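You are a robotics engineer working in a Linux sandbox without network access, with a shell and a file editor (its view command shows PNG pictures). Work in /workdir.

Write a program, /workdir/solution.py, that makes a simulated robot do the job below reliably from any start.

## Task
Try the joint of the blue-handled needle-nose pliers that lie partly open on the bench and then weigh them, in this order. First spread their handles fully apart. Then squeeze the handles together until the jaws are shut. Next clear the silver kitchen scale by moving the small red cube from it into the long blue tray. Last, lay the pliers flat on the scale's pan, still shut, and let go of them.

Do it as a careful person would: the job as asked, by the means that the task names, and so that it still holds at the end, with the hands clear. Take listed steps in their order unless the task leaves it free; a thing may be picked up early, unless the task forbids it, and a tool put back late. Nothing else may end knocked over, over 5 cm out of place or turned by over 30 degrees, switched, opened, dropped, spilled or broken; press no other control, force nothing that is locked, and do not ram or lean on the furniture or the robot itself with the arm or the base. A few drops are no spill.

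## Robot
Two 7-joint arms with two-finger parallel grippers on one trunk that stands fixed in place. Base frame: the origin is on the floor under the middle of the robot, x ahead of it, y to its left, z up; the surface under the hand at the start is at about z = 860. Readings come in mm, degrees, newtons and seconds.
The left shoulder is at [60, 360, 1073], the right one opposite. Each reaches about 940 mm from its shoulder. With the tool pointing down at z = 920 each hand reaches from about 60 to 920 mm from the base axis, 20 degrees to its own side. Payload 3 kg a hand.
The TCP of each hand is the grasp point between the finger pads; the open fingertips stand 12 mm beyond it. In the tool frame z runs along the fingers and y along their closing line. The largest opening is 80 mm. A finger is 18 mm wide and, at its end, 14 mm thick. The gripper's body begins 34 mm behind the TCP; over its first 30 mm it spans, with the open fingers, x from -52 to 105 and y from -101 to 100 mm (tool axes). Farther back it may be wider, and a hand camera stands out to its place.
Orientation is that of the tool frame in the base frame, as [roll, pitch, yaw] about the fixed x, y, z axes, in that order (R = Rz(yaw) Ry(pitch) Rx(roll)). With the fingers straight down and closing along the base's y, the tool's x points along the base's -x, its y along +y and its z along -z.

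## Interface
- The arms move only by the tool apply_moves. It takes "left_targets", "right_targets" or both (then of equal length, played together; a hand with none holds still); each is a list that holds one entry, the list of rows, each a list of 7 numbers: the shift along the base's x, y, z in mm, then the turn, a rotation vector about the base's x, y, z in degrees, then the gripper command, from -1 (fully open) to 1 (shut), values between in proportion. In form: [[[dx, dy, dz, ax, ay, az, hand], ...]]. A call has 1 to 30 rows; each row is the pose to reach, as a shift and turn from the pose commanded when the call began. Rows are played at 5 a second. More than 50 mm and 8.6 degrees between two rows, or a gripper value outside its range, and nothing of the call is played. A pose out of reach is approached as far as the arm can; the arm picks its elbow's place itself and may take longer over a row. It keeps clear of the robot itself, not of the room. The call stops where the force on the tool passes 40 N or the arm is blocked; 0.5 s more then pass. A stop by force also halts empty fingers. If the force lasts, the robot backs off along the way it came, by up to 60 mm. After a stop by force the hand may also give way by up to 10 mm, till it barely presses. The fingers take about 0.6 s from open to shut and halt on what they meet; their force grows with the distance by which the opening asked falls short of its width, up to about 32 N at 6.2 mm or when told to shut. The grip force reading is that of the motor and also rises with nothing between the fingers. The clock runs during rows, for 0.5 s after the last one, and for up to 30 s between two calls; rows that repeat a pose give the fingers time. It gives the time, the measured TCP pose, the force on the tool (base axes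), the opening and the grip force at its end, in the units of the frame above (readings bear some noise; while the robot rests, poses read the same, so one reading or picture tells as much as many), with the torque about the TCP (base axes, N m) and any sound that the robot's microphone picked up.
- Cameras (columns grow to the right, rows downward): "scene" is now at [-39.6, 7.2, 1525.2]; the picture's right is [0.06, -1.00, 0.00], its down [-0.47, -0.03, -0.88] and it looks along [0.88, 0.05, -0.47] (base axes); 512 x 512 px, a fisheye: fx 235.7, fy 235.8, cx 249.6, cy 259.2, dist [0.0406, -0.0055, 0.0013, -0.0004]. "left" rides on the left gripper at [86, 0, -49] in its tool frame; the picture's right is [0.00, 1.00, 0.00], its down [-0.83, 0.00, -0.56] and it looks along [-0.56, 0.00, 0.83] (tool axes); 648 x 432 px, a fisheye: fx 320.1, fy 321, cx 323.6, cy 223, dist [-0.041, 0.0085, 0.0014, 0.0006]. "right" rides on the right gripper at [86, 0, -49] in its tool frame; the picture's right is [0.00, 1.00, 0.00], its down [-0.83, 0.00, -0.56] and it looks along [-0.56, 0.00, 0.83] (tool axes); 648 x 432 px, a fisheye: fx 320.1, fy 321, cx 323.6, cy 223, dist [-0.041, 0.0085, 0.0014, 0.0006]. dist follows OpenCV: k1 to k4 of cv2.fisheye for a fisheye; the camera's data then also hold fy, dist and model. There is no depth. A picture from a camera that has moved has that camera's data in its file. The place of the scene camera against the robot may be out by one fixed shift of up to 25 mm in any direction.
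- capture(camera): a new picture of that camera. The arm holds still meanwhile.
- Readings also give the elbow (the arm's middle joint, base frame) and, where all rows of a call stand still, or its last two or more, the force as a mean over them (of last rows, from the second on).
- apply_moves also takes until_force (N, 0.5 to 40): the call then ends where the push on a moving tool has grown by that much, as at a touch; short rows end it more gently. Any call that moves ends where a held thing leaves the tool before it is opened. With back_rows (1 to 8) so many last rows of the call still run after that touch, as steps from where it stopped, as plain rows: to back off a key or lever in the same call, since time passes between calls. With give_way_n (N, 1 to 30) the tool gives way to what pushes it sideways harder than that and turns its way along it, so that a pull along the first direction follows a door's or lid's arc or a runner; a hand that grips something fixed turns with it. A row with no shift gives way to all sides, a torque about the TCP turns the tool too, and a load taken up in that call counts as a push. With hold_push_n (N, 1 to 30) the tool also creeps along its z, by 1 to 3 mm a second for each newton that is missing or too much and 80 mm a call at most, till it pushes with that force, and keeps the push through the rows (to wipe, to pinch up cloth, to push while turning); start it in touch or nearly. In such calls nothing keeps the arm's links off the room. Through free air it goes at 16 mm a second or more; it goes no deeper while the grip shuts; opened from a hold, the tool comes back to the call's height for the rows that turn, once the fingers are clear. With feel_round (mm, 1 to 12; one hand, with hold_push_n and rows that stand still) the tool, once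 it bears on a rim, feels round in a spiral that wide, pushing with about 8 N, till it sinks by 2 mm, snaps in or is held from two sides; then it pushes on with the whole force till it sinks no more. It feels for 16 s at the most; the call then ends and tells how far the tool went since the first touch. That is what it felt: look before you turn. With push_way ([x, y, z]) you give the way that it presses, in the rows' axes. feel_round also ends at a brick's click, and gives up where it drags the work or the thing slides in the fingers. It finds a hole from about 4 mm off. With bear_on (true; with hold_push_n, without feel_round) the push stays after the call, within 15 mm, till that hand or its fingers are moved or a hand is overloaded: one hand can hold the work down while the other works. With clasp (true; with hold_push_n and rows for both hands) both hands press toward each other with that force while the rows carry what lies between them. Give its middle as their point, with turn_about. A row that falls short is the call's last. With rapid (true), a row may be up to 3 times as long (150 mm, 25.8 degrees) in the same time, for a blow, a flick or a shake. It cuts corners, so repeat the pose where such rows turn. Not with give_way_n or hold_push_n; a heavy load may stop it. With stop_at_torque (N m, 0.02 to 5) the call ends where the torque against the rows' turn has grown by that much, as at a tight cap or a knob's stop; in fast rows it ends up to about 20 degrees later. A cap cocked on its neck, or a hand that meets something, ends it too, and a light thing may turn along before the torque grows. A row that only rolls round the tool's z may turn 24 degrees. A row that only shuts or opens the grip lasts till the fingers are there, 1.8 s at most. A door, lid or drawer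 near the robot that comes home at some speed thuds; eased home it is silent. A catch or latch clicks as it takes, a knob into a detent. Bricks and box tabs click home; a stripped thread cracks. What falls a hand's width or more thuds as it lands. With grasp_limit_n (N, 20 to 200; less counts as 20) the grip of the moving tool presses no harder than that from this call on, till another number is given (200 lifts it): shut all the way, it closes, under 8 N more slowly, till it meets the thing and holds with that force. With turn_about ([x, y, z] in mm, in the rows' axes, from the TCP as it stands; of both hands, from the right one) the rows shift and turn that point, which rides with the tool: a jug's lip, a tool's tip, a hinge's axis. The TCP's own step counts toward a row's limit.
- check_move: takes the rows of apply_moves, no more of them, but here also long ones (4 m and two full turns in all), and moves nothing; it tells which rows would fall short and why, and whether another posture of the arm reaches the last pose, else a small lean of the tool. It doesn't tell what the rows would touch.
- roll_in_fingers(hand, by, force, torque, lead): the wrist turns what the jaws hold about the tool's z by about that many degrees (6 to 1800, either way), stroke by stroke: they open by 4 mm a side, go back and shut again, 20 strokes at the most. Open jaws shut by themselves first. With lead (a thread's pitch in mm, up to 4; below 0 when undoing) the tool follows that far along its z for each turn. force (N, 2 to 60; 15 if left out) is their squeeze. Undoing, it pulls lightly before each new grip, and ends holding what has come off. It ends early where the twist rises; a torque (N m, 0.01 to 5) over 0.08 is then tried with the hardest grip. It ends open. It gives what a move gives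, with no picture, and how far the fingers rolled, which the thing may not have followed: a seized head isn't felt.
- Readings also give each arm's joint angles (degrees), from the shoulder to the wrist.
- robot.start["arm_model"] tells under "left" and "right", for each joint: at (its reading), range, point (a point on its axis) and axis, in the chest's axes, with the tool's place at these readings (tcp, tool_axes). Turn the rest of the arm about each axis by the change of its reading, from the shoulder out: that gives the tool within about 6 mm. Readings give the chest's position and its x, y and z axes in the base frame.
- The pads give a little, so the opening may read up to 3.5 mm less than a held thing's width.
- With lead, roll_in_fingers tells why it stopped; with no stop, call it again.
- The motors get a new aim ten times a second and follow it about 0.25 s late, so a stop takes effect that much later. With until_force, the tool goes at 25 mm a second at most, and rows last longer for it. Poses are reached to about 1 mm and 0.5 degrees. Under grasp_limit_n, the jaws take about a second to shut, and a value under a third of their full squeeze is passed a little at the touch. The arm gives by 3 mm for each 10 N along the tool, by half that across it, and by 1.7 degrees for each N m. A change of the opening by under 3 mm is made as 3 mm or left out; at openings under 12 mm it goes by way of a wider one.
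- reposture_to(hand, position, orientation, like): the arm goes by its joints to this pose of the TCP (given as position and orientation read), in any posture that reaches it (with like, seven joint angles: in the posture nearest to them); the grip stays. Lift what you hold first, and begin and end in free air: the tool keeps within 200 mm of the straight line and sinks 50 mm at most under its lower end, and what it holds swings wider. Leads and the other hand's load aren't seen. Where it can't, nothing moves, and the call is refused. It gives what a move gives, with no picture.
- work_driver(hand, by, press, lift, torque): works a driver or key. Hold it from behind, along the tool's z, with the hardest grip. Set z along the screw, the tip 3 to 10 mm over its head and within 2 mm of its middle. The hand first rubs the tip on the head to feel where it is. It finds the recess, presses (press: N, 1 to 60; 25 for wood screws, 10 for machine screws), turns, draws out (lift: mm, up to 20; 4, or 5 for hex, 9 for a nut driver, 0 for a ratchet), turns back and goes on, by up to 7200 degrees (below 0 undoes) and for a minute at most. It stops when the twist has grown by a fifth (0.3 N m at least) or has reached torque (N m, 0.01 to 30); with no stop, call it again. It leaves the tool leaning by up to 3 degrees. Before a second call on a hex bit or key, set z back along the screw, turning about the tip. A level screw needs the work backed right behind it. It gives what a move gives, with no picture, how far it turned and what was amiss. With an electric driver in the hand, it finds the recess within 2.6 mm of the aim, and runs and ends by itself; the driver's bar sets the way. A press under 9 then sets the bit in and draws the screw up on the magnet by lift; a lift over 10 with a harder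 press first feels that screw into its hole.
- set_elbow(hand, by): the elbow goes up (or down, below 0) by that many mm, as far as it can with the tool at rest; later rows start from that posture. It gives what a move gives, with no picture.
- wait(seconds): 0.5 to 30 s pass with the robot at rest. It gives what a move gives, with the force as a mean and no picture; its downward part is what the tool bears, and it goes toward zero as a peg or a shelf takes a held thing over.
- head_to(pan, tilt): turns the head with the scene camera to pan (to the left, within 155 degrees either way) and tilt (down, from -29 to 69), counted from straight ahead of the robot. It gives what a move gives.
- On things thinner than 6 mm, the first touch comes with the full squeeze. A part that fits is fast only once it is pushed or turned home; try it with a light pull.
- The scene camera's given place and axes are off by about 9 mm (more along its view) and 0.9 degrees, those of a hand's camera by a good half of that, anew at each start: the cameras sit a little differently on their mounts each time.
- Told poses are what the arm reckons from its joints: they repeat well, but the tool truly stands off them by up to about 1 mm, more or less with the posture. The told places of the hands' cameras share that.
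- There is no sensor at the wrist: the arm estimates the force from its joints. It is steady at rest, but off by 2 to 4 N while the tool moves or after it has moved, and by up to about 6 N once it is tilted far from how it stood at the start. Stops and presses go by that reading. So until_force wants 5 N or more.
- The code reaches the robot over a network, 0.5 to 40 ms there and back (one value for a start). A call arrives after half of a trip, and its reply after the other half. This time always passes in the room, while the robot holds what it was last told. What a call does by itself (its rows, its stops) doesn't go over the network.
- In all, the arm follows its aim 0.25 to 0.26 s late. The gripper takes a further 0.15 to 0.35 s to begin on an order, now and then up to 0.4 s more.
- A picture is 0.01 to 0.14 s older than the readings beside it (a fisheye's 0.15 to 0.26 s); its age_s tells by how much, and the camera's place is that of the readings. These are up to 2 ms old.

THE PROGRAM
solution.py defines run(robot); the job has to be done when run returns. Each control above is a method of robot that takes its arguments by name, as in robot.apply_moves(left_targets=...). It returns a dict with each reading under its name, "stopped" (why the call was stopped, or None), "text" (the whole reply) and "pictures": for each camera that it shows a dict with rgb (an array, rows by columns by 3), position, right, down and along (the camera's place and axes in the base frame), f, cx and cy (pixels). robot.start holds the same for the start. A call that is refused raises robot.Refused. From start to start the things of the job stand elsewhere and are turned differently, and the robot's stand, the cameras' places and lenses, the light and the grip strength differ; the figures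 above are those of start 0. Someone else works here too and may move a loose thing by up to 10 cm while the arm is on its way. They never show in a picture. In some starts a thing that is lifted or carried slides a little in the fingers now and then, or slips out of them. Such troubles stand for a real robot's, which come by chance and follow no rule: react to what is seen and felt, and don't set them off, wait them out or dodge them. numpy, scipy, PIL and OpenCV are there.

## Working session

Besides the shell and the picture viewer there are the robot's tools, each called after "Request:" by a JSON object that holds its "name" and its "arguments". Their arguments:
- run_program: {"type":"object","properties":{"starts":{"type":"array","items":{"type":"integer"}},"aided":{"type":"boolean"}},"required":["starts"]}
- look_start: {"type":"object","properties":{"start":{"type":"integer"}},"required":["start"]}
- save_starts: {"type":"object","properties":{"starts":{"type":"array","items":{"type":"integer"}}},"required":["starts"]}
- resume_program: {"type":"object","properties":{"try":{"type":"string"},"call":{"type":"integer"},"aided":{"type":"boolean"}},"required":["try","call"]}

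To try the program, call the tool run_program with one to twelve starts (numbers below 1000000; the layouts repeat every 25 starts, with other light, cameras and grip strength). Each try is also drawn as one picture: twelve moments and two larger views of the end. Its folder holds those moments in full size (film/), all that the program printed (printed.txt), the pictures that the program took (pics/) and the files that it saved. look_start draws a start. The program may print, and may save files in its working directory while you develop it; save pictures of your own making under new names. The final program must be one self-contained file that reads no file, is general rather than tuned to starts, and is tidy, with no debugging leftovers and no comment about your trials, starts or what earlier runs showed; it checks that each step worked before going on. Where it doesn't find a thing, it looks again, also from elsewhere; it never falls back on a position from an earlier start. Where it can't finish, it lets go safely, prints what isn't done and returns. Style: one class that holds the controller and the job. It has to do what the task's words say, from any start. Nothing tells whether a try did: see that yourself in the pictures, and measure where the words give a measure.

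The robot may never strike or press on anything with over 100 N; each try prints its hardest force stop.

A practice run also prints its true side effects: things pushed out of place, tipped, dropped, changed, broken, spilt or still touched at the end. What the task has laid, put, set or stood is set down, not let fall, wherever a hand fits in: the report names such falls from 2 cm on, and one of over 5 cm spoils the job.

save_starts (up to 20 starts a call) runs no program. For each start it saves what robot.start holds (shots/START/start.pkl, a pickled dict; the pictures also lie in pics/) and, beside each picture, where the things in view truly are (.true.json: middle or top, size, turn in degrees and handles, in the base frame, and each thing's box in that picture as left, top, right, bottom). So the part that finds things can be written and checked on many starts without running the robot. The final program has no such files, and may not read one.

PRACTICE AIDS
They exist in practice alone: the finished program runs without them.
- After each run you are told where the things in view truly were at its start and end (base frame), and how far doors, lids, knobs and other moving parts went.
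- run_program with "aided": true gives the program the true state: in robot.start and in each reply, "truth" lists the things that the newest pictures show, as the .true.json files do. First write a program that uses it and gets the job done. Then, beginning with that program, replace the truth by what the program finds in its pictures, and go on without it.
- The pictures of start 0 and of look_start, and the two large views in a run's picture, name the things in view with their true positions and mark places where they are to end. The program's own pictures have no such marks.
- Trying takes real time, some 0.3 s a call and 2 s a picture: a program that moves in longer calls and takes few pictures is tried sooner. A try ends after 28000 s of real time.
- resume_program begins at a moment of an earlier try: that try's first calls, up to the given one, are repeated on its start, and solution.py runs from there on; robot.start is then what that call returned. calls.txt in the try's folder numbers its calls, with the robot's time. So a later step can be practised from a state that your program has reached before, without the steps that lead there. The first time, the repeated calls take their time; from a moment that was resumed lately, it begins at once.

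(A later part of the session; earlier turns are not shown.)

View /tmp/a.png

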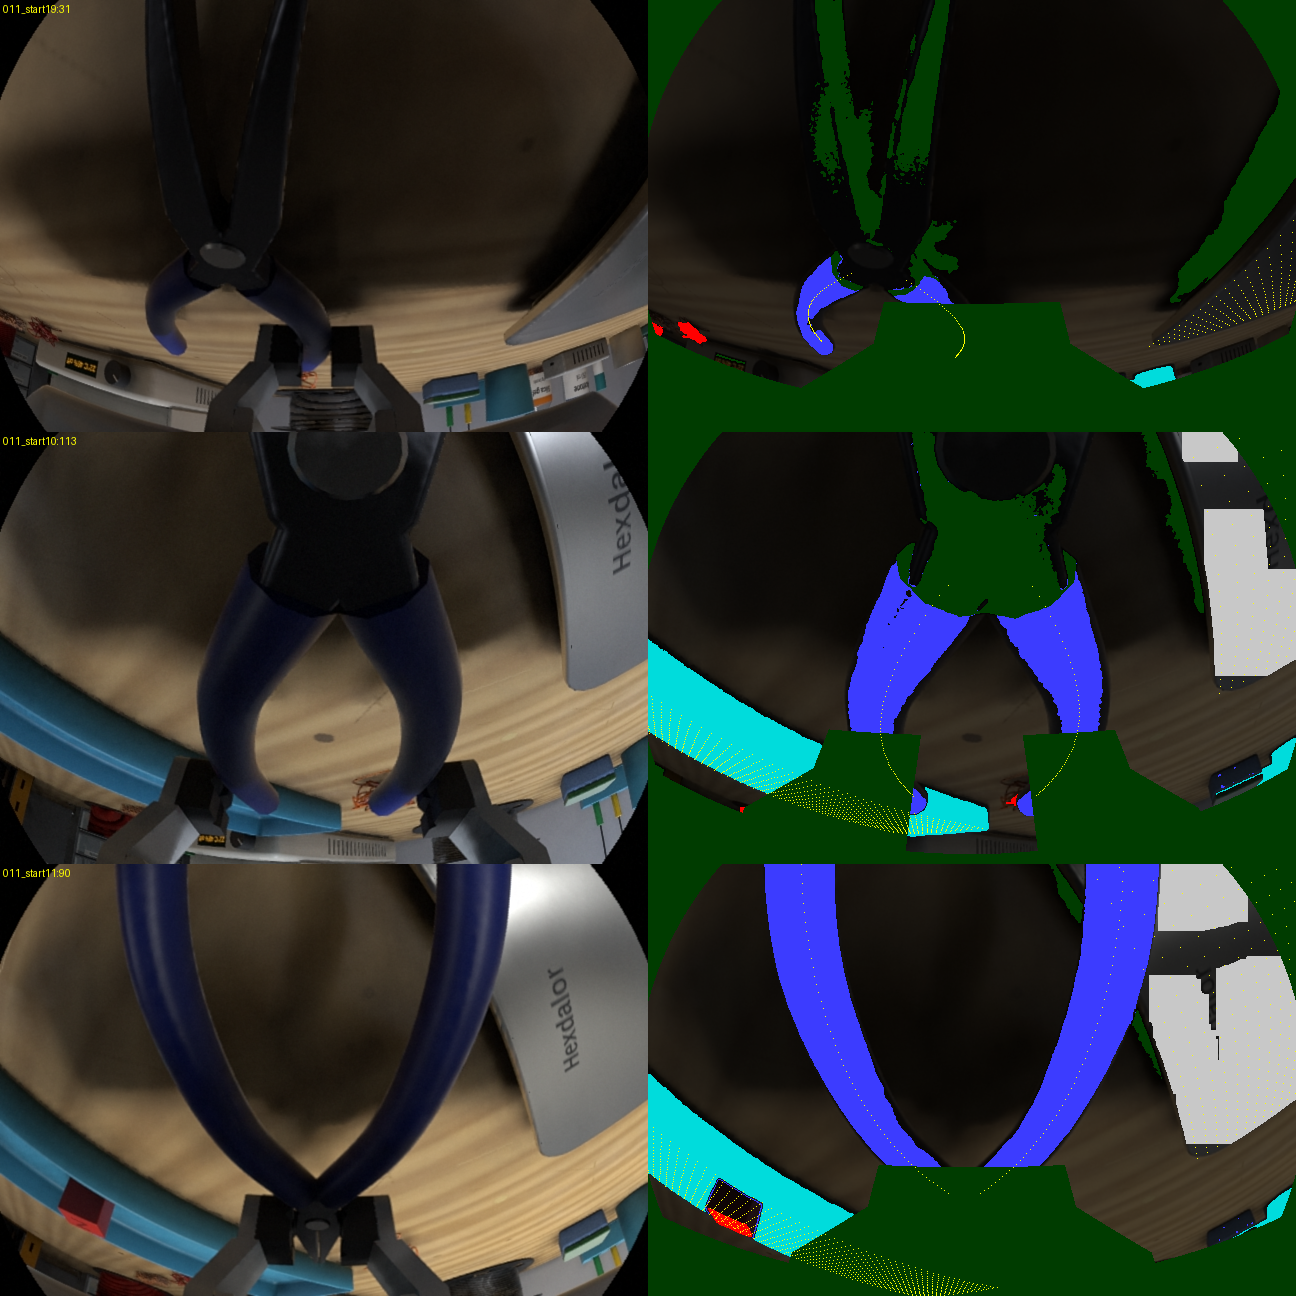

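Request:
{"name": "save_starts", "arguments": {"starts": [25,26,27,28,29,30,31,32,33,34,35,36,37,38,39,40,41,42,43,44]}}

```text
shots/25: start.pkl, pics/000_scene.true.json, pics/000_right.true.json, pics/000_left.true.json
shots/26: start.pkl, pics/000_scene.true.json, pics/000_right.true.json, pics/000_left.true.json
shots/27: start.pkl, pics/000_scene.true.json, pics/000_right.true.json, pics/000_left.true.json
shots/28: start.pkl, pics/000_scene.true.json, pics/000_right.true.json, pics/000_left.true.json
shots/29: start.pkl, pics/000_scene.true.json, pics/000_right.true.json, pics/000_left.true.json
shots/30: start.pkl, pics/000_scene.true.json, pics/000_right.true.json, pics/000_left.true.json
shots/31: start.pkl, pics/000_scene.true.json, pics/000_right.true.json, pics/000_left.true.json
shots/32: start.pkl, pics/000_scene.true.json, pics/000_right.true.json, pics/000_left.true.json
shots/33: start.pkl, pics/000_scene.true.json, pics/000_right.true.json, pics/000_left.true.json
shots/34: start.pkl, pics/000_scene.true.json, pics/000_right.true.json, pics/000_left.true.json
shots/35: start.pkl, pics/000_scene.true.json, pics/000_right.true.json, pics/000_left.true.json
shots/36: start.pkl, pics/000_scene.true.json, pics/000_right.true.json, pics/000_left.true.json
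shots/37: start.pkl, pics/000_scene.true.json, pics/000_right.true.json, pics/000_left.true.json
shots/38: start.pkl, pics/000_scene.true.json, pics/000_right.true.json, pics/000_left.true.json
shots/39: start.pkl, pics/000_scene.true.json, pics/000_right.true.json, pics/000_left.true.json
shots/40: start.pkl, pics/000_scene.true.json, pics/000_right.true.json, pics/000_left.true.json
shots/41: start.pkl, pics/000_scene.true.json, pics/000_right.true.json, pics/000_left.true.json
shots/42: start.pkl, pics/000_scene.true.json, pics/000_right.true.json, pics/000_left.true.json
shots/43: start.pkl, pics/000_scene.true.json, pics/000_right.true.json, pics/000_left.true.json
shots/44: start.pkl, pics/000_scene.true.json, pics/000_right.true.json, pics/000_left.true.json
```

Request:
{"name": "save_starts", "arguments": {"starts": [50,51,52,53,54,55,56,57,58,59,60,61,62,63,64,65,66,67,68,69]}}

```text
shots/50: start.pkl, pics/000_scene.true.json, pics/000_right.true.json, pics/000_left.true.json
shots/51: start.pkl, pics/000_scene.true.json, pics/000_right.true.json, pics/000_left.true.json
shots/52: start.pkl, pics/000_scene.true.json, pics/000_right.true.json, pics/000_left.true.json
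shots/53: start.pkl, pics/000_scene.true.json, pics/000_right.true.json, pics/000_left.true.json
shots/54: start.pkl, pics/000_scene.true.json, pics/000_right.true.json, pics/000_left.true.json
shots/55: start.pkl, pics/000_scene.true.json, pics/000_right.true.json, pics/000_left.true.json
shots/56: start.pkl, pics/000_scene.true.json, pics/000_right.true.json, pics/000_left.true.json
shots/57: start.pkl, pics/000_scene.true.json, pics/000_right.true.json, pics/000_left.true.json
shots/58: start.pkl, pics/000_scene.true.json, pics/000_right.true.json, pics/000_left.true.json
shots/59: start.pkl, pics/000_scene.true.json, pics/000_right.true.json, pics/000_left.true.json
shots/60: start.pkl, pics/000_scene.true.json, pics/000_right.true.json, pics/000_left.true.json
shots/61: start.pkl, pics/000_scene.true.json, pics/000_right.true.json, pics/000_left.true.json
shots/62: start.pkl, pics/000_scene.true.json, pics/000_right.true.json, pics/000_left.true.json
shots/63: start.pkl, pics/000_scene.true.json, pics/000_right.true.json, pics/000_left.true.json
shots/64: start.pkl, pics/000_scene.true.json, pics/000_right.true.json, pics/000_left.true.json
shots/65: start.pkl, pics/000_scene.true.json, pics/000_right.true.json, pics/000_left.true.json
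shots/66: start.pkl, pics/000_scene.true.json, pics/000_right.true.json, pics/000_left.true.json
shots/67: start.pkl, pics/000_scene.true.json, pics/000_right.true.json, pics/000_left.true.json
shots/68: start.pkl, pics/000_scene.true.json, pics/000_right.true.json, pics/000_left.true.json
shots/69: start.pkl, pics/000_scene.true.json, pics/000_right.true.json, pics/000_left.true.json
```

Request:
{"name": "save_starts", "arguments": {"starts": [75,76,77,78,79,80,81,82,83,84,85,86,87,88,89,90,91,92,93,94]}}

```text
shots/75: start.pkl, pics/000_scene.true.json, pics/000_right.true.json, pics/000_left.true.json
shots/76: start.pkl, pics/000_scene.true.json, pics/000_right.true.json, pics/000_left.true.json
shots/77: start.pkl, pics/000_scene.true.json, pics/000_right.true.json, pics/000_left.true.json
shots/78: start.pkl, pics/000_scene.true.json, pics/000_right.true.json, pics/000_left.true.json
shots/79: start.pkl, pics/000_scene.true.json, pics/000_right.true.json, pics/000_left.true.json
shots/80: start.pkl, pics/000_scene.true.json, pics/000_right.true.json, pics/000_left.true.json
shots/81: start.pkl, pics/000_scene.true.json, pics/000_right.true.json, pics/000_left.true.json
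shots/82: start.pkl, pics/000_scene.true.json, pics/000_right.true.json, pics/000_left.true.json
shots/83: start.pkl, pics/000_scene.true.json, pics/000_right.true.json, pics/000_left.true.json
shots/84: start.pkl, pics/000_scene.true.json, pics/000_right.true.json, pics/000_left.true.json
shots/85: start.pkl, pics/000_scene.true.json, pics/000_right.true.json, pics/000_left.true.json
shots/86: start.pkl, pics/000_scene.true.json, pics/000_right.true.json, pics/000_left.true.json
shots/87: start.pkl, pics/000_scene.true.json, pics/000_right.true.json, pics/000_left.true.json
shots/88: start.pkl, pics/000_scene.true.json, pics/000_right.true.json, pics/000_left.true.json
shots/89: start.pkl, pics/000_scene.true.json, pics/000_right.true.json, pics/000_left.true.json
shots/90: start.pkl, pics/000_scene.true.json, pics/000_right.true.json, pics/000_left.true.json
shots/91: start.pkl, pics/000_scene.true.json, pics/000_right.true.json, pics/000_left.true.json
shots/92: start.pkl, pics/000_scene.true.json, pics/000_right.true.json, pics/000_left.true.json
shots/93: start.pkl, pics/000_scene.true.json, pics/000_right.true.json, pics/000_left.true.json
shots/94: start.pkl, pics/000_scene.true.json, pics/000_right.true.json, pics/000_left.true.json
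```

```bash
cd /workdir && cat dev/offline2.py && cat dev/wrap.py && wc -l main.py
```

```text
import sys,os; os.environ['OMP_NUM_THREADS']='1'; sys.path.insert(0,'dev')
from offline import *
from multiprocessing import Pool
def one(s):
    cv2.setNumThreads(1)
    r=R(); r.start=pickle.load(open(f'shots/{s}/start.pkl','rb')); T=truth(s)
    j=PliersJob(r); j.hand='left'
    v=j.view_of(r.start['pictures']['left']); o=[]
    for k in KINDS:
        if j.find(v,k):
            e=err(k,j.things[k],T[k]); a=j.agreement(v,k,j.things[k])
            if np.abs(e[:2]).max()>35 or abs(e[3])>5 or a[1]<0.88 or (k=='pliers' and abs(e[4])>3): o.append(f"{k} {e} %.2f/%.2f"%a)
        else: o.append(f'{k} NO %.2f/%.2f'%j.agreement(v,k,T[k]))
    return s,o
if __name__=='__main__':
    ss=sorted(map(int,os.listdir('shots')))
    with Pool(2) as P:
        for s,o in P.map(one,ss,1):
            if o: print(s,' | '.join(o))
    print(len(ss),'starts')


# ---- development wrapper
import pickle, time, traceback
np.set_printoptions(precision=1, suppress=True, linewidth=200)
class Spy:
    def __init__(s, robot):
        s._r = robot; s.start = robot.start; s.Refused = robot.Refused; s.n = 0; s.T = {}; s.raw = {}; s.log = []; s.note(robot.start)
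    def note(s, rep):
        for t in rep.get('truth') or []:
            if 'top' not in t: s.raw[t['name']] = t
        th = s.raw
        try:
            h = th['pliers handle']
            s.T['pliers'] = np.r_[h['pivot'][:2], h['pivot'][2]-5, th['needle-nose pliers']['yaw']-h['now']/2, h['now'], th['needle-nose pliers'].get('tilt',0), 0]
            for k, n, o in [('scale', 'kitchen scale', -90), ('tray', 'parts tray', 0), ('cube', 'test cube', 0)]:
                s.T[k] = np.r_[th[n]['centre'][:2], th[n]['foot_top_z'][0], th[n]['yaw']+o]
        except KeyError: pass
    def __getattr__(s, name):
        f = getattr(s._r, name)
        def g(**kw):
            rep = f(**kw); s.n += 1; s.note(rep)
            if name == 'apply_moves':
                h = 'left' if 'left_targets' in kw else 'right'
                s.log.append(f"   #{s.n} t{rep['time']} {len(kw[h+'_targets'][0])}r {rep[h+'_position']} {rep[h+'_orientation']} F{rep[h+'_contact_force']} op{rep[h+'_opening']} gf{rep[h+'_grip_force']} {rep['stopped'] or ''} {rep.get('sound') or ''} P{s.T.get('pliers')} C{s.T.get('cube')}")
                if rep['stopped'] and 'changed by' not in rep['stopped'] and ('left the' not in rep['stopped'] or np.abs(np.array(kw[h+'_targets'][0])[:, :6]).max() > 3): print('  !', s.n, rep['stopped'].split(': ')[1][:30])
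            if name == 'check_move' and any('short' in k for k in rep): s.log.append('   check ' + rep['text'][:200])
            return rep
        return g
def err(k, a, b):
    d = a-b; p = {'tray': 180, 'cube': 90}.get(k, 360); d[3] = (d[3]+p/2) % p-p/2; return d
class Dev(PliersJob):
    views = []
    def capture(s):
        v = super().capture(); s.views.append(dict(picture=v.picture, hand=s.hand, pose=s.pose(), opening=s.opening(), T=dict(s.robot.T), things={k: p.copy() for k, p in s.things.items()}, mount=s.mount[s.hand].copy(), bench=s.bench, n=s.robot.n)); s.last = v; return v
    def accept(s, view, kind, guesses):
        r = super().accept(view, kind, guesses)
        T = s.robot.T.get(kind)
        s.robot.log.append(f"  {kind} {len(guesses)} {r} " + (f"{s.things[kind]} err {err(kind, s.things[kind], T) if T is not None else ''} %.2f/%.2f" % s.agreement(view, kind, s.things[kind]) if kind in s.things else ''))
        return r
    def has_gone(s, view, kind):
        r = super().has_gone(view, kind); a = s.agreement(view, kind, s.things[kind])
        if a[0] > 0.1: s.robot.log.append(f"  gone {kind} {r} %.2f/%.2f" % a)
        return r
    def best_plan(s, planner):
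        t = time.time(); p = super().best_plan(planner)
        s.robot.log.append(f"  plan {planner.__name__} {time.time()-t:.1f}s " + (f"cost {p.cost:.1f} grasp {p.grasp} op {p.opening:.0f} w {p.width} goal {p.goal} rel {p.release}" if p else 'NONE')); return p
    def fit(s, view, kind, guess, prior=None):
        p = super().fit(view, kind, guess, prior)
        if prior: s.robot.log.append(f"  held {p} exp {guess} true {s.robot.T.get(kind)} sag {footprint(kind, guess)[:, 2].min()-footprint(kind, p)[:, 2].min():.1f} %.2f/%.2f" % s.agreement(view, kind, p))
        return p
    def fit_mount(s, views, poses):
        r = super().fit_mount(views, poses); s.robot.log.append(f"  mount {r} {np.round(s.mount[s.hand], 2).tolist()}"); return r
def traced(name):
    def f(s, *a, **k):
        s.robot.log.append(f"> {name} {[x for x in a if isinstance(x, str)]}")
        r = getattr(PliersJob, name)(s, *a, **k)
        if name in STEPS:
            s.robot.log.append(f"< {name} {r}"); (r is True) or print(' ', name, r, s.robot.n)
        return r
    return f
STEPS = ['spread_handles', 'squeeze_handles', 'clear_scale', 'weigh_pliers', 'check_result', 'move_pliers_aside', 'back_off']
for n in STEPS + ['survey', 'look_at', 'take', 'transfer', 'land', 'release', 'let_go']: setattr(Dev, n, traced(n))
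_print = print
def print(*a):
    if a[0] != 'Done:': _print(*a)
def run(robot):
    spy = Spy(robot); job = Dev(spy)
    try: job.run()
    except Exception: print(traceback.format_exc()[-900:])
    open('trace.txt', 'w').write('\n'.join(spy.log)); pickle.dump(job.views, open('views.pkl', 'wb'))
1169 main.py
```

```bash
cd /workdir && sed -n 1,420p main.py
```

```text
"""Try the joint of the needle-nose pliers, clear the kitchen scale and weigh the pliers.

Lengths are in mm and angles in degrees, in the base frame.

A hand pose is [x, y, z, yaw, tilt, roll]. With tilt and roll zero the fingers point down and
the hand camera looks toward yaw; tilt leans the fingers that way, about their closing line.

A thing's pose is [x, y, z, yaw], z being the level that it rests on. The pliers' x and y are
those of the rivet and their yaw points along the handles; three more entries give the angle of
their joint and their pitch and roll.
"""
from itertools import islice, product
from types import SimpleNamespace

import cv2
import numpy as np
from scipy.optimize import least_squares
from scipy.spatial.transform import Rotation

# The bench and the things on it
BENCH = 860.0
SIZE = {"scale": (220.0, 170.0, 18.0), "tray": (340.0, 110.0, 25.0), "cube": (30.0, 30.0, 30.0)}
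CORNER_RADIUS = {"scale": 15.0, "tray": 0.0, "cube": 0.0}
KINDS = ("scale", "tray", "pliers", "cube")
TRAY_WALL, TRAY_FLOOR = 5.0, 3.0
PAN_SIZE = (140.0, 146.0)
PAN, DISPLAY, BUTTON = (-18.0, 0.0), (82.0, 0.0), (86.0, 55.0)      # places on the scale
WOOD_CHROMA = (0.20, -0.33)                     # log(red / green), log(blue / green)

# The pliers; a station is a distance from the rivet along their middle line
HANDLE_STATIONS = np.linspace(16.5, 105.0, 60)
HANDLE_BOW = np.polyval([2.380e-5, -8.767e-3, 0.9515, -9.563], HANDLE_STATIONS + 1.0)
HANDLE_RADIUS = 5.2
JAW_LENGTH, HEAD_WIDTH = 47.0, 14.5
FULLY_OPEN, NEARLY_SHUT = 30.0, 5.0
JOINT_TOLERANCE = 2.5
HEAD_STATION, MIDDLE_STATION, VIEW_STATION = 4.0, 38.0, 55.0
FIRM_STATION, HOLD_STATION, SPREAD_STATION = 60.0, 82.0, 87.0

# The robot
SIDE = {"left": 1.0, "right": -1.0}
SHOULDER = {hand: np.array([60.0, 360.0 * side, 1073.0]) for hand, side in SIDE.items()}
ARM_LENGTH, WRIST_BACK, WRIST_ASIDE = 705.0, 207.0, 88.0
WRIST_MIDDLE, WRIST_RANGE = -45.0, 140.0        # the last joint, counted from the arm's direction
POINTING_DOWN = np.diag([-1.0, 1.0, -1.0])
CAMERA_PLACE, CAMERA_AXIS = np.array([86.0, 0.0, -49.0]), np.array([-0.56, 0.0, 0.83])
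LENS_ANGLE, SIGHT_RANGE = 62.0, 1050.0
MAX_OPENING, FINGER_WIDTH, FINGER_THICKNESS, FINGERTIP = 80.0, 18.0, 14.0, 12.0

# The way of working
ATTEMPTS = 8
TIP_GAP = 1.5                                   # fingertips over the level that a thing rests on
HOVER, APPROACH, VIEW_HEIGHT = 30.0, 60.0, 100.0
CARRY_CLEARANCE, DEEPEST_SAG, RELEASE_PLAY = 15.0, 22.0, 14.0
LEAST_ROOM, GOOD_ROOM = 4.0, 16.0
LEAST_SEEN = {"scale": 0.3, "tray": 0.3, "pliers": 0.6, "cube": 0.6}      # share that gives a pose
FREE_PACE, CARRY_PACE, TOUCH_PACE = (35.0, 7.0), (12.0, 3.5), (3.0, 2.0)    # mm, degrees a row
CARRY_STAGE = (42.0, 20.0)
LOOKOUTS = ((640, 0, 1200, 0), (700, 160, 1180, -25), (640, -120, 1150, -35),
            (540, 60, 1250, 0), (640, 300, 1150, 10), (680, 40, 1080, -90))
MAP_CELL = 3.5
MAP = np.stack(np.meshgrid(np.arange(400.0, 1100.0, MAP_CELL),
                           np.arange(-700.0, 700.0, MAP_CELL), indexing="ij"), -1)


def wrap(angle):
    return (angle + 180.0) % 360.0 - 180.0


def turned(points, yaw):
    """Points of the plane, turned about the origin."""
    cos, sin = np.cos(np.radians(yaw)), np.sin(np.radians(yaw))
    return np.asarray(points, float) @ np.array([[cos, sin], [-sin, cos]])


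def placed(points, pose):
    """Points of a thing's own plane in the base frame."""
    return pose[:2] + turned(points, pose[3])


def at_height(points, z):
    return np.concatenate([points, np.full(points.shape[:-1] + (1,), float(z))], -1)


def raised(pose, by):
    return pose + np.array([0.0, 0.0, by, 0.0, 0.0, 0.0])


def lattice(*axes):
    return np.array(list(product(*axes)), float)


def rotation(pose):
    lean = Rotation.from_euler("xyz", [pose[5], -pose[4], pose[3]], degrees=True)
    return lean.as_matrix() @ POINTING_DOWN


def handle_line(joint, side=1.0):
    """The middle line of one handle in the pliers' own plane."""
    return turned(np.column_stack([HANDLE_STATIONS, side * HANDLE_BOW]), side * joint / 2)


def handle_span(joint, station):
    """Inner and outer width of the handles, as fingers at that station meet them."""
    line = handle_line(joint)
    edges = station + np.array([-0.5, 0.5]) * FINGER_WIDTH
    middle = np.interp(edges, *line.T)
    slope = np.interp(edges, line[:, 0], np.gradient(line[:, 1], line[:, 0]))
    half = HANDLE_RADIUS * np.hypot(1.0, slope)
    return 2 * np.min(middle - half), 2 * np.max(middle + half)


def on_pliers(points, pose):
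    """Points of the pliers' own plane, which is their underside, in the room."""
    lean = Rotation.from_euler("xyz", [pose[6], -pose[5], pose[3]], degrees=True)
    return pose[:3] + at_height(np.asarray(points, float), 0.0) @ lean.as_matrix().T


def coloured_part(kind, pose):
    """Points that cover the part of a thing by whose colour it is found."""
    if kind == "pliers":
        handles = np.vstack([handle_line(pose[4], 1.0), handle_line(pose[4], -1.0)])
        return on_pliers(handles, pose) + [0.0, 0.0, HANDLE_RADIUS]
    return footprint(kind, pose) + [0.0, 0.0, SIZE[kind][2]]


def footprint(kind, pose):
    """Points that cover the underside of a thing."""
    if kind == "pliers":
        jaws = lattice(np.linspace(-JAW_LENGTH, 10.0, 6), (-HEAD_WIDTH / 2, HEAD_WIDTH / 2))
        handles = [handle_line(pose[4], side)[2::3] + [2.0, side * HANDLE_RADIUS] for side in (1, -1)]
        return on_pliers(np.vstack([jaws] + handles), pose)
    points = lattice(*(np.arange(3.0 - side / 2, side / 2 - 2.0, 6.0) for side in SIZE[kind][:2]))
    return at_height(placed(points, pose), pose[2])


def box_on(pose, middle, half, top):
    """A box is (pose of its middle, half its length and width, height of its top)."""
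    return np.r_[placed(middle, pose), pose[2:4]], np.array(half, float), top


def bounding_box(kind, pose):
    return box_on(pose, (0.0, 0.0), np.array(SIZE[kind][:2]) / 2, pose[2] + SIZE[kind][2])


def solid_parts(kind, pose):
    """The boxes of which a thing consists."""
    if kind == "pliers":
        top = footprint(kind, pose)[:, 2].max() + 2.0 * HANDLE_RADIUS + 1.0
        return [box_on(pose, (-15.0, 0.0), (33.0, 8.0 + 0.2 * pose[4]), top),
                box_on(pose, (62.0, 0.0), (47.0, 28.0 + 0.85 * pose[4]), top)]
    _, half, top = whole = bounding_box(kind, pose)
    if kind == "tray":
        return [box_on(pose, way * (half - TRAY_WALL / 2), np.where(way, TRAY_WALL / 2, half), top)
                for way in np.array([[1, 0], [-1, 0], [0, 1], [0, -1]])]
    return [whole, box_on(pose, BUTTON, (14.0, 14.0), top + 5.0)] if kind == "scale" else [whole]


def plane_distance(points, box):
    """How far points lie beside a box, seen from above; negative within it."""
    pose, half, _ = box
    excess = np.abs(turned(points[..., :2] - pose[:2], -pose[3])) - half
    return np.linalg.norm(np.maximum(excess, 0.0), axis=-1) + np.minimum(excess.max(-1), 0.0)


def clearance(points, boxes):
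    """The least distance of points from those boxes that reach up to the lowest of them."""
    return min((np.hypot(np.maximum(plane_distance(points, box), 0.0), np.maximum(points[:, 2] - box[2], 0.0)).min()
                for box in boxes if box[2] > points[:, 2].min() - 1.0), default=np.inf)


def fingertip_points(opening):
    across = np.outer([1.0, -1.0], opening / 2 + np.array([0.0, 0.5, 1.0]) * FINGER_THICKNESS)
    return lattice((-FINGER_WIDTH / 2, 0.0, FINGER_WIDTH / 2), across.ravel(), (FINGERTIP,))


BODY_POINTS = np.vstack([lattice((-22.0, 0.0, 22.0), np.linspace(-102.0, 102.0, 15), (-34.0,)),
                         lattice((93.0,), (-22.0, 0.0, 22.0), (-47.0,)),
                         lattice((74.0, 112.0), (-22.0, 0.0, 22.0), (-62.0,))])


def hand_points(pose, opening):
    """Points on the underside of the fingers, the hand's body and its camera."""
    backs = [(x, side * (opening / 2 + out), z)
             for x, side, (out, z) in product((-10.0, 10.0), (1, -1), ((15.0, -2.0), (21.0, -13.0)))]
    return pose[:3] + np.vstack([fingertip_points(opening), backs, BODY_POINTS]) @ rotation(pose).T


def at_level(pose, level, opening):
    """The hand pose, raised or lowered till the fingers' lowest corner is at a level."""
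    return np.r_[pose[:2], level - (fingertip_points(opening) @ rotation(pose)[2]).min(), pose[3:]]


def finger_pose(point, level, yaw, tilt, roll, opening):
    """The hand pose with the pads over a point and the fingers' lowest corner at a level."""
    pose = np.array([0.0, 0.0, 0.0, yaw, tilt, roll])
    pose[:2] = point[:2] - 6.0 * rotation(pose)[:2, 2]
    return at_level(pose, level, opening)


def carried(pose, before, after):
    """A pose that is shifted and turned along with another one."""
    turn = after[3] - before[3]
    return np.r_[after[:2] + turned(pose[:2] - before[:2], turn),
                 pose[2] + after[2] - before[2], pose[3] + turn, pose[4:]]


def alike(pose, other, distance, angle=180.0):
    return np.linalg.norm(pose[:2] - other[:2]) < distance and abs(wrap(pose[3] - other[3])) <= angle


def bearing(hand, point):
    x, y = point[:2] - SHOULDER[hand][:2]
    return np.degrees(np.arctan2(y, x))


def unwound(hand, pose):
    """The pose with its yaw counted within the turning range of the wrist."""
    middle = bearing(hand, pose) + SIDE[hand] * WRIST_MIDDLE
    return np.r_[pose[:3], middle + wrap(pose[3] - middle), pose[4:]]


def spare_reach(hand, pose):
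    """How far the arm is from being stretched."""
    axis = rotation(pose)[:, 2]
    arm = pose[:3] - WRIST_BACK * axis - SHOULDER[hand]
    along = arm @ axis
    return ARM_LENGTH - np.hypot(along, np.linalg.norm(arm - along * axis) - WRIST_ASIDE)


def wrist_allows(hand, pose):
    return abs(wrap(pose[3] - bearing(hand, pose) - SIDE[hand] * WRIST_MIDDLE)) <= WRIST_RANGE


def within_reach(hand, pose):
    """The pose, drawn toward the shoulder as far as it is out of reach."""
    pose = np.array(pose, float)
    for _ in range(2):
        pose[:2] += turned([min(spare_reach(hand, pose), 0.0), 0.0], bearing(hand, pose))
    return pose


def leaning_out(hand, point, yaw, tilt):
    """The tilt with the sign that points the fingers away from the shoulder."""
    return tilt if abs(wrap(yaw - bearing(hand, point))) < 90.0 else -tilt


def lens_rays(picture):
    """Unit rays of all pixels in the camera's frame."""
    height, width = picture["rgb"].shape[:2]
    pixels = np.stack(np.meshgrid(np.arange(width), np.arange(height)), -1).astype(float)
    matrix = np.array([[picture["f"], 0, picture["cx"]], [0, picture["fy"], picture["cy"]], [0, 0, 1]])
    flat = cv2.fisheye.undistortPoints(pixels.reshape(-1, 1, 2), matrix, np.asarray(picture["dist"], float))
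    rays = at_height(flat.reshape(height, width, 2), 1.0)
    return rays / np.linalg.norm(rays, axis=-1, keepdims=True)


def lens_pixels(picture, points):
    """Pixels of points given in the camera's frame."""
    radius = np.hypot(points[..., 0], points[..., 1]) + 1e-9
    angle = np.arctan2(radius, points[..., 2])
    spread = angle * np.polyval([*picture["dist"][::-1], 1.0], angle ** 2) / radius
    return (picture["cx"] + picture["f"] * spread * points[..., 0],
            picture["cy"] + picture["fy"] * spread * points[..., 1])


def hidden_by_hand(tool_rays, opening):
    """Which rays from the hand camera may end on the fingers or the hand's body."""
    run = CAMERA_PLACE[0] / np.maximum(-tool_rays[..., 0], 1e-6)
    across, depth = np.abs(run * tool_rays[..., 1]), CAMERA_PLACE[2] + run * tool_rays[..., 2]
    outer = opening / 2 + 27.0 + np.clip(8.0 - depth, 0.0, 22.0)
    return (depth < -18.0) | ((depth < 27.0) & (across > 0.45 * opening - 7.0) & (across < outer))


def colour_evidence(rgb, usable, pixels_per_mm):
    """For each kind and pixel: 1 where it has that colour, -1 where not, 0 where it can't tell."""
    image = cv2.GaussianBlur(rgb.astype(np.float32), (0, 0), 0.8) + 1.0
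    red, green, blue = np.moveaxis(image, -1, 0)
    wood = usable & (red > 1.03 * green) & (blue < 0.9 * green) & (green > 40) & (red < 250)
    daylight = 130.0
    if wood.sum() > 2000:
        red = red * np.exp(WOOD_CHROMA[0]) / np.median(red[wood] / green[wood])
        blue = blue * np.exp(WOOD_CHROMA[1]) / np.median(blue[wood] / green[wood])
        daylight = np.median(green[wood])
    warm, cool = np.log((red + 5) / (green + 5)), np.log((blue + 5) / (green + 5))
    reddish = (warm > 0.32) & (cool > -0.45) & (warm + 0.8 * cool > 0.2)
    redness = np.where(reddish, red - green, 0.0)
    grey = (np.abs(warm) < 0.25) & (cool > -0.19) & (cool + 0.6 * warm <= 0.14)
    nearby, sliver = (np.ones((2 * int(radius * pixels_per_mm) + 1,) * 2) for radius in (12.0, 6.0))
    silver = grey & (green > np.maximum(0.5 * daylight, 0.5 * cv2.dilate(green * grey, nearby)))
    colour = {"pliers": (cool + 0.6 * warm > 0.14) & (cool > 0.1) & (warm < 0.3),
              "cube": redness > np.maximum(0.2 * daylight, 0.5 * cv2.dilate(redness, nearby)),
              "tray": (warm < -0.25) & (cool > -0.12) & (cool + 0.6 * warm < 0.0),
              "scale": cv2.morphologyEx(silver.astype(np.uint8), cv2.MORPH_OPEN, sliver) > 0,
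              "wood": (np.abs(warm - 0.17) < 0.25) & (cool < -0.17) & (cool > -0.6) & (green > 0.45 * daylight)}
    black = np.max([red, green, blue], axis=0) < 12
    on_top = cv2.dilate((colour["pliers"] | reddish).astype(np.uint8), np.ones((5, 5))) > 0
    unclear = {"pliers": black, "cube": black, "wood": black,
               "tray": on_top & ~colour["tray"], "scale": on_top | (grey & ~colour["scale"])}
    return {kind: np.where(usable & ~unclear[kind], 2 * mask - 1, 0).astype(np.int8)
            for kind, mask in colour.items()}


def colour_edges(evidence):
    """Rows and columns of the outline of a colour, where both of its sides are seen."""
    mask = cv2.medianBlur((evidence > 0).astype(np.uint8), 3)
    outlines, _ = cv2.findContours(mask, cv2.RETR_EXTERNAL, cv2.CHAIN_APPROX_NONE)
    pixels = np.vstack([np.zeros((0, 2), int)] + [line[:, 0] for line in outlines if len(line) > 20])
    unclear = cv2.dilate((evidence == 0).astype(np.uint8), np.ones((5, 5)), borderValue=1)
    pixels = pixels[unclear[pixels[:, 1], pixels[:, 0]] == 0]
    return pixels[:, 1], pixels[:, 0]


def silhouette_distance(kind, pose, eye, rays):
    """How far rays from the eye pass outside a thing's coloured part; negative through it.

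    The sides of a box may be too dark to show their colour, so rays that meet them count as zero.
    """
    if kind == "pliers":
        line = coloured_part(kind, pose) - eye
        squares = (line ** 2).sum(1) - (rays @ line.T) ** 2
        return np.sqrt(np.maximum(squares.min(1), 0.0)) - HANDLE_RADIUS
    _, half, height = bounding_box(kind, pose)
    drop = eye[2] - height
    hits = eye[:2] + rays[:, :2] * drop / np.maximum(-rays[:, 2:], 0.05)
    top = placed(lattice((-1, 1), (-1, 1)) * half, pose)
    corners = np.vstack([top, eye[:2] + (top - eye[:2]) * drop / (eye[2] - pose[2])])
    hull = corners[cv2.convexHull(corners.astype(np.float32), returnPoints=False).ravel()]
    normals = turned(np.roll(hull, -1, axis=0) - hull, -90.0)
    normals /= np.linalg.norm(normals, axis=1, keepdims=True)
    outside = (hits @ normals.T - (hull * normals).sum(1)).max(1)
    rounding = CORNER_RADIUS[kind]
    inside = plane_distance(hits, (pose, half - rounding, height)) - rounding
    return np.maximum(outside, 0.0) + np.minimum(inside, 0.0)


def softened(errors, scale):
    """Errors whose squares grow only linearly beyond a scale, weighted to count as forty in all."""
    return errors * np.sqrt(80.0 / len(errors) / (1.0 + np.hypot(1.0, errors / scale)))


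class PliersJob:
    """Finds the things with the hand cameras, moves the arms and does the job."""

    def __init__(self, robot):
        self.robot = robot
        self.readings = dict(robot.start)
        self.hand = None
        self.grip = {hand: self.readings[hand + "_opening"] for hand in SIDE}
        self.rays = {hand: lens_rays(robot.start["pictures"][hand]) for hand in SIDE}
        self.mount = {hand: np.zeros(6) for hand in SIDE}
        self.calibrated = set()
        self.things = {}
        self.other_reds = []
        self.overview = None
        self.bench = BENCH
        self.holding = False
        self.failed_grasps = []

    # ------------------------------------------------------------------ the job

    def run(self):
        steps = [("spread the handles fully apart", self.spread_handles),
                 ("squeeze the handles shut", self.squeeze_handles),
                 ("move the cube into the tray", self.clear_scale),
                 ("lay the shut pliers on the pan", self.weigh_pliers),
                 ("leave the cube in the tray and the pliers on the pan", self.check_result)]
        try:
            self.use("left")
            while steps:
                name, attempt = steps[0]
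                if not any(attempt() for _ in range(ATTEMPTS)):
                    raise RuntimeError("no attempt worked")
                print("Done:", name)
                steps.pop(0)
        except (RuntimeError, self.robot.Refused) as error:
            print(f"Stopping ({error}). Not done: " + "; ".join(name for name, _ in steps))
            self.let_go()

    def spread_handles(self):
        """Put the shut fingers between the handles and open them until the joint stops."""
        plan = self.prepare_pliers(self.spread_plans)
        if plan is None or not self.hover(plan, "pliers"):
            return False
        if not self.land(plan.grasp):
            return self.back_off(plan)
        at_stop = handle_span(FULLY_OPEN, SPREAD_STATION - 4.0)[0] - 2 * FINGER_THICKNESS
        for opening in np.arange(at_stop, MAX_OPENING, 6.0):
            self.set_opening(opening)
            if at_stop - 4.0 < self.opening() < opening - 2.0:
                break
        self.set_opening(24.0)
        self.rise()
        self.look_at("pliers")
        return self.things["pliers"][4] > FULLY_OPEN - JOINT_TOLERANCE

    def squeeze_handles(self):
        """Squeeze the handles shut where they run side by side.

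        Spread handles fit between the fingers only near the rivet. A firm grip would slide off
        their slope, so there they are just pushed most of the way together.
        """
        for _ in range(2):
            plan = self.prepare_pliers(self.squeeze_plans)
            if plan is None or not self.take(plan, "pliers"):
                return False
            self.release(plan.width + 16.0)
            self.look_at("pliers")
            if plan.firm:
                return self.things["pliers"][4] < JOINT_TOLERANCE
        return False

    def clear_scale(self):
        if not self.cube_in_tray():
            plan = self.approach("cube", self.cube_plans)
            if plan is None:
                self.survey()
                return False
            self.transfer(plan, "cube", onto="tray")
        return self.cube_in_tray()
```

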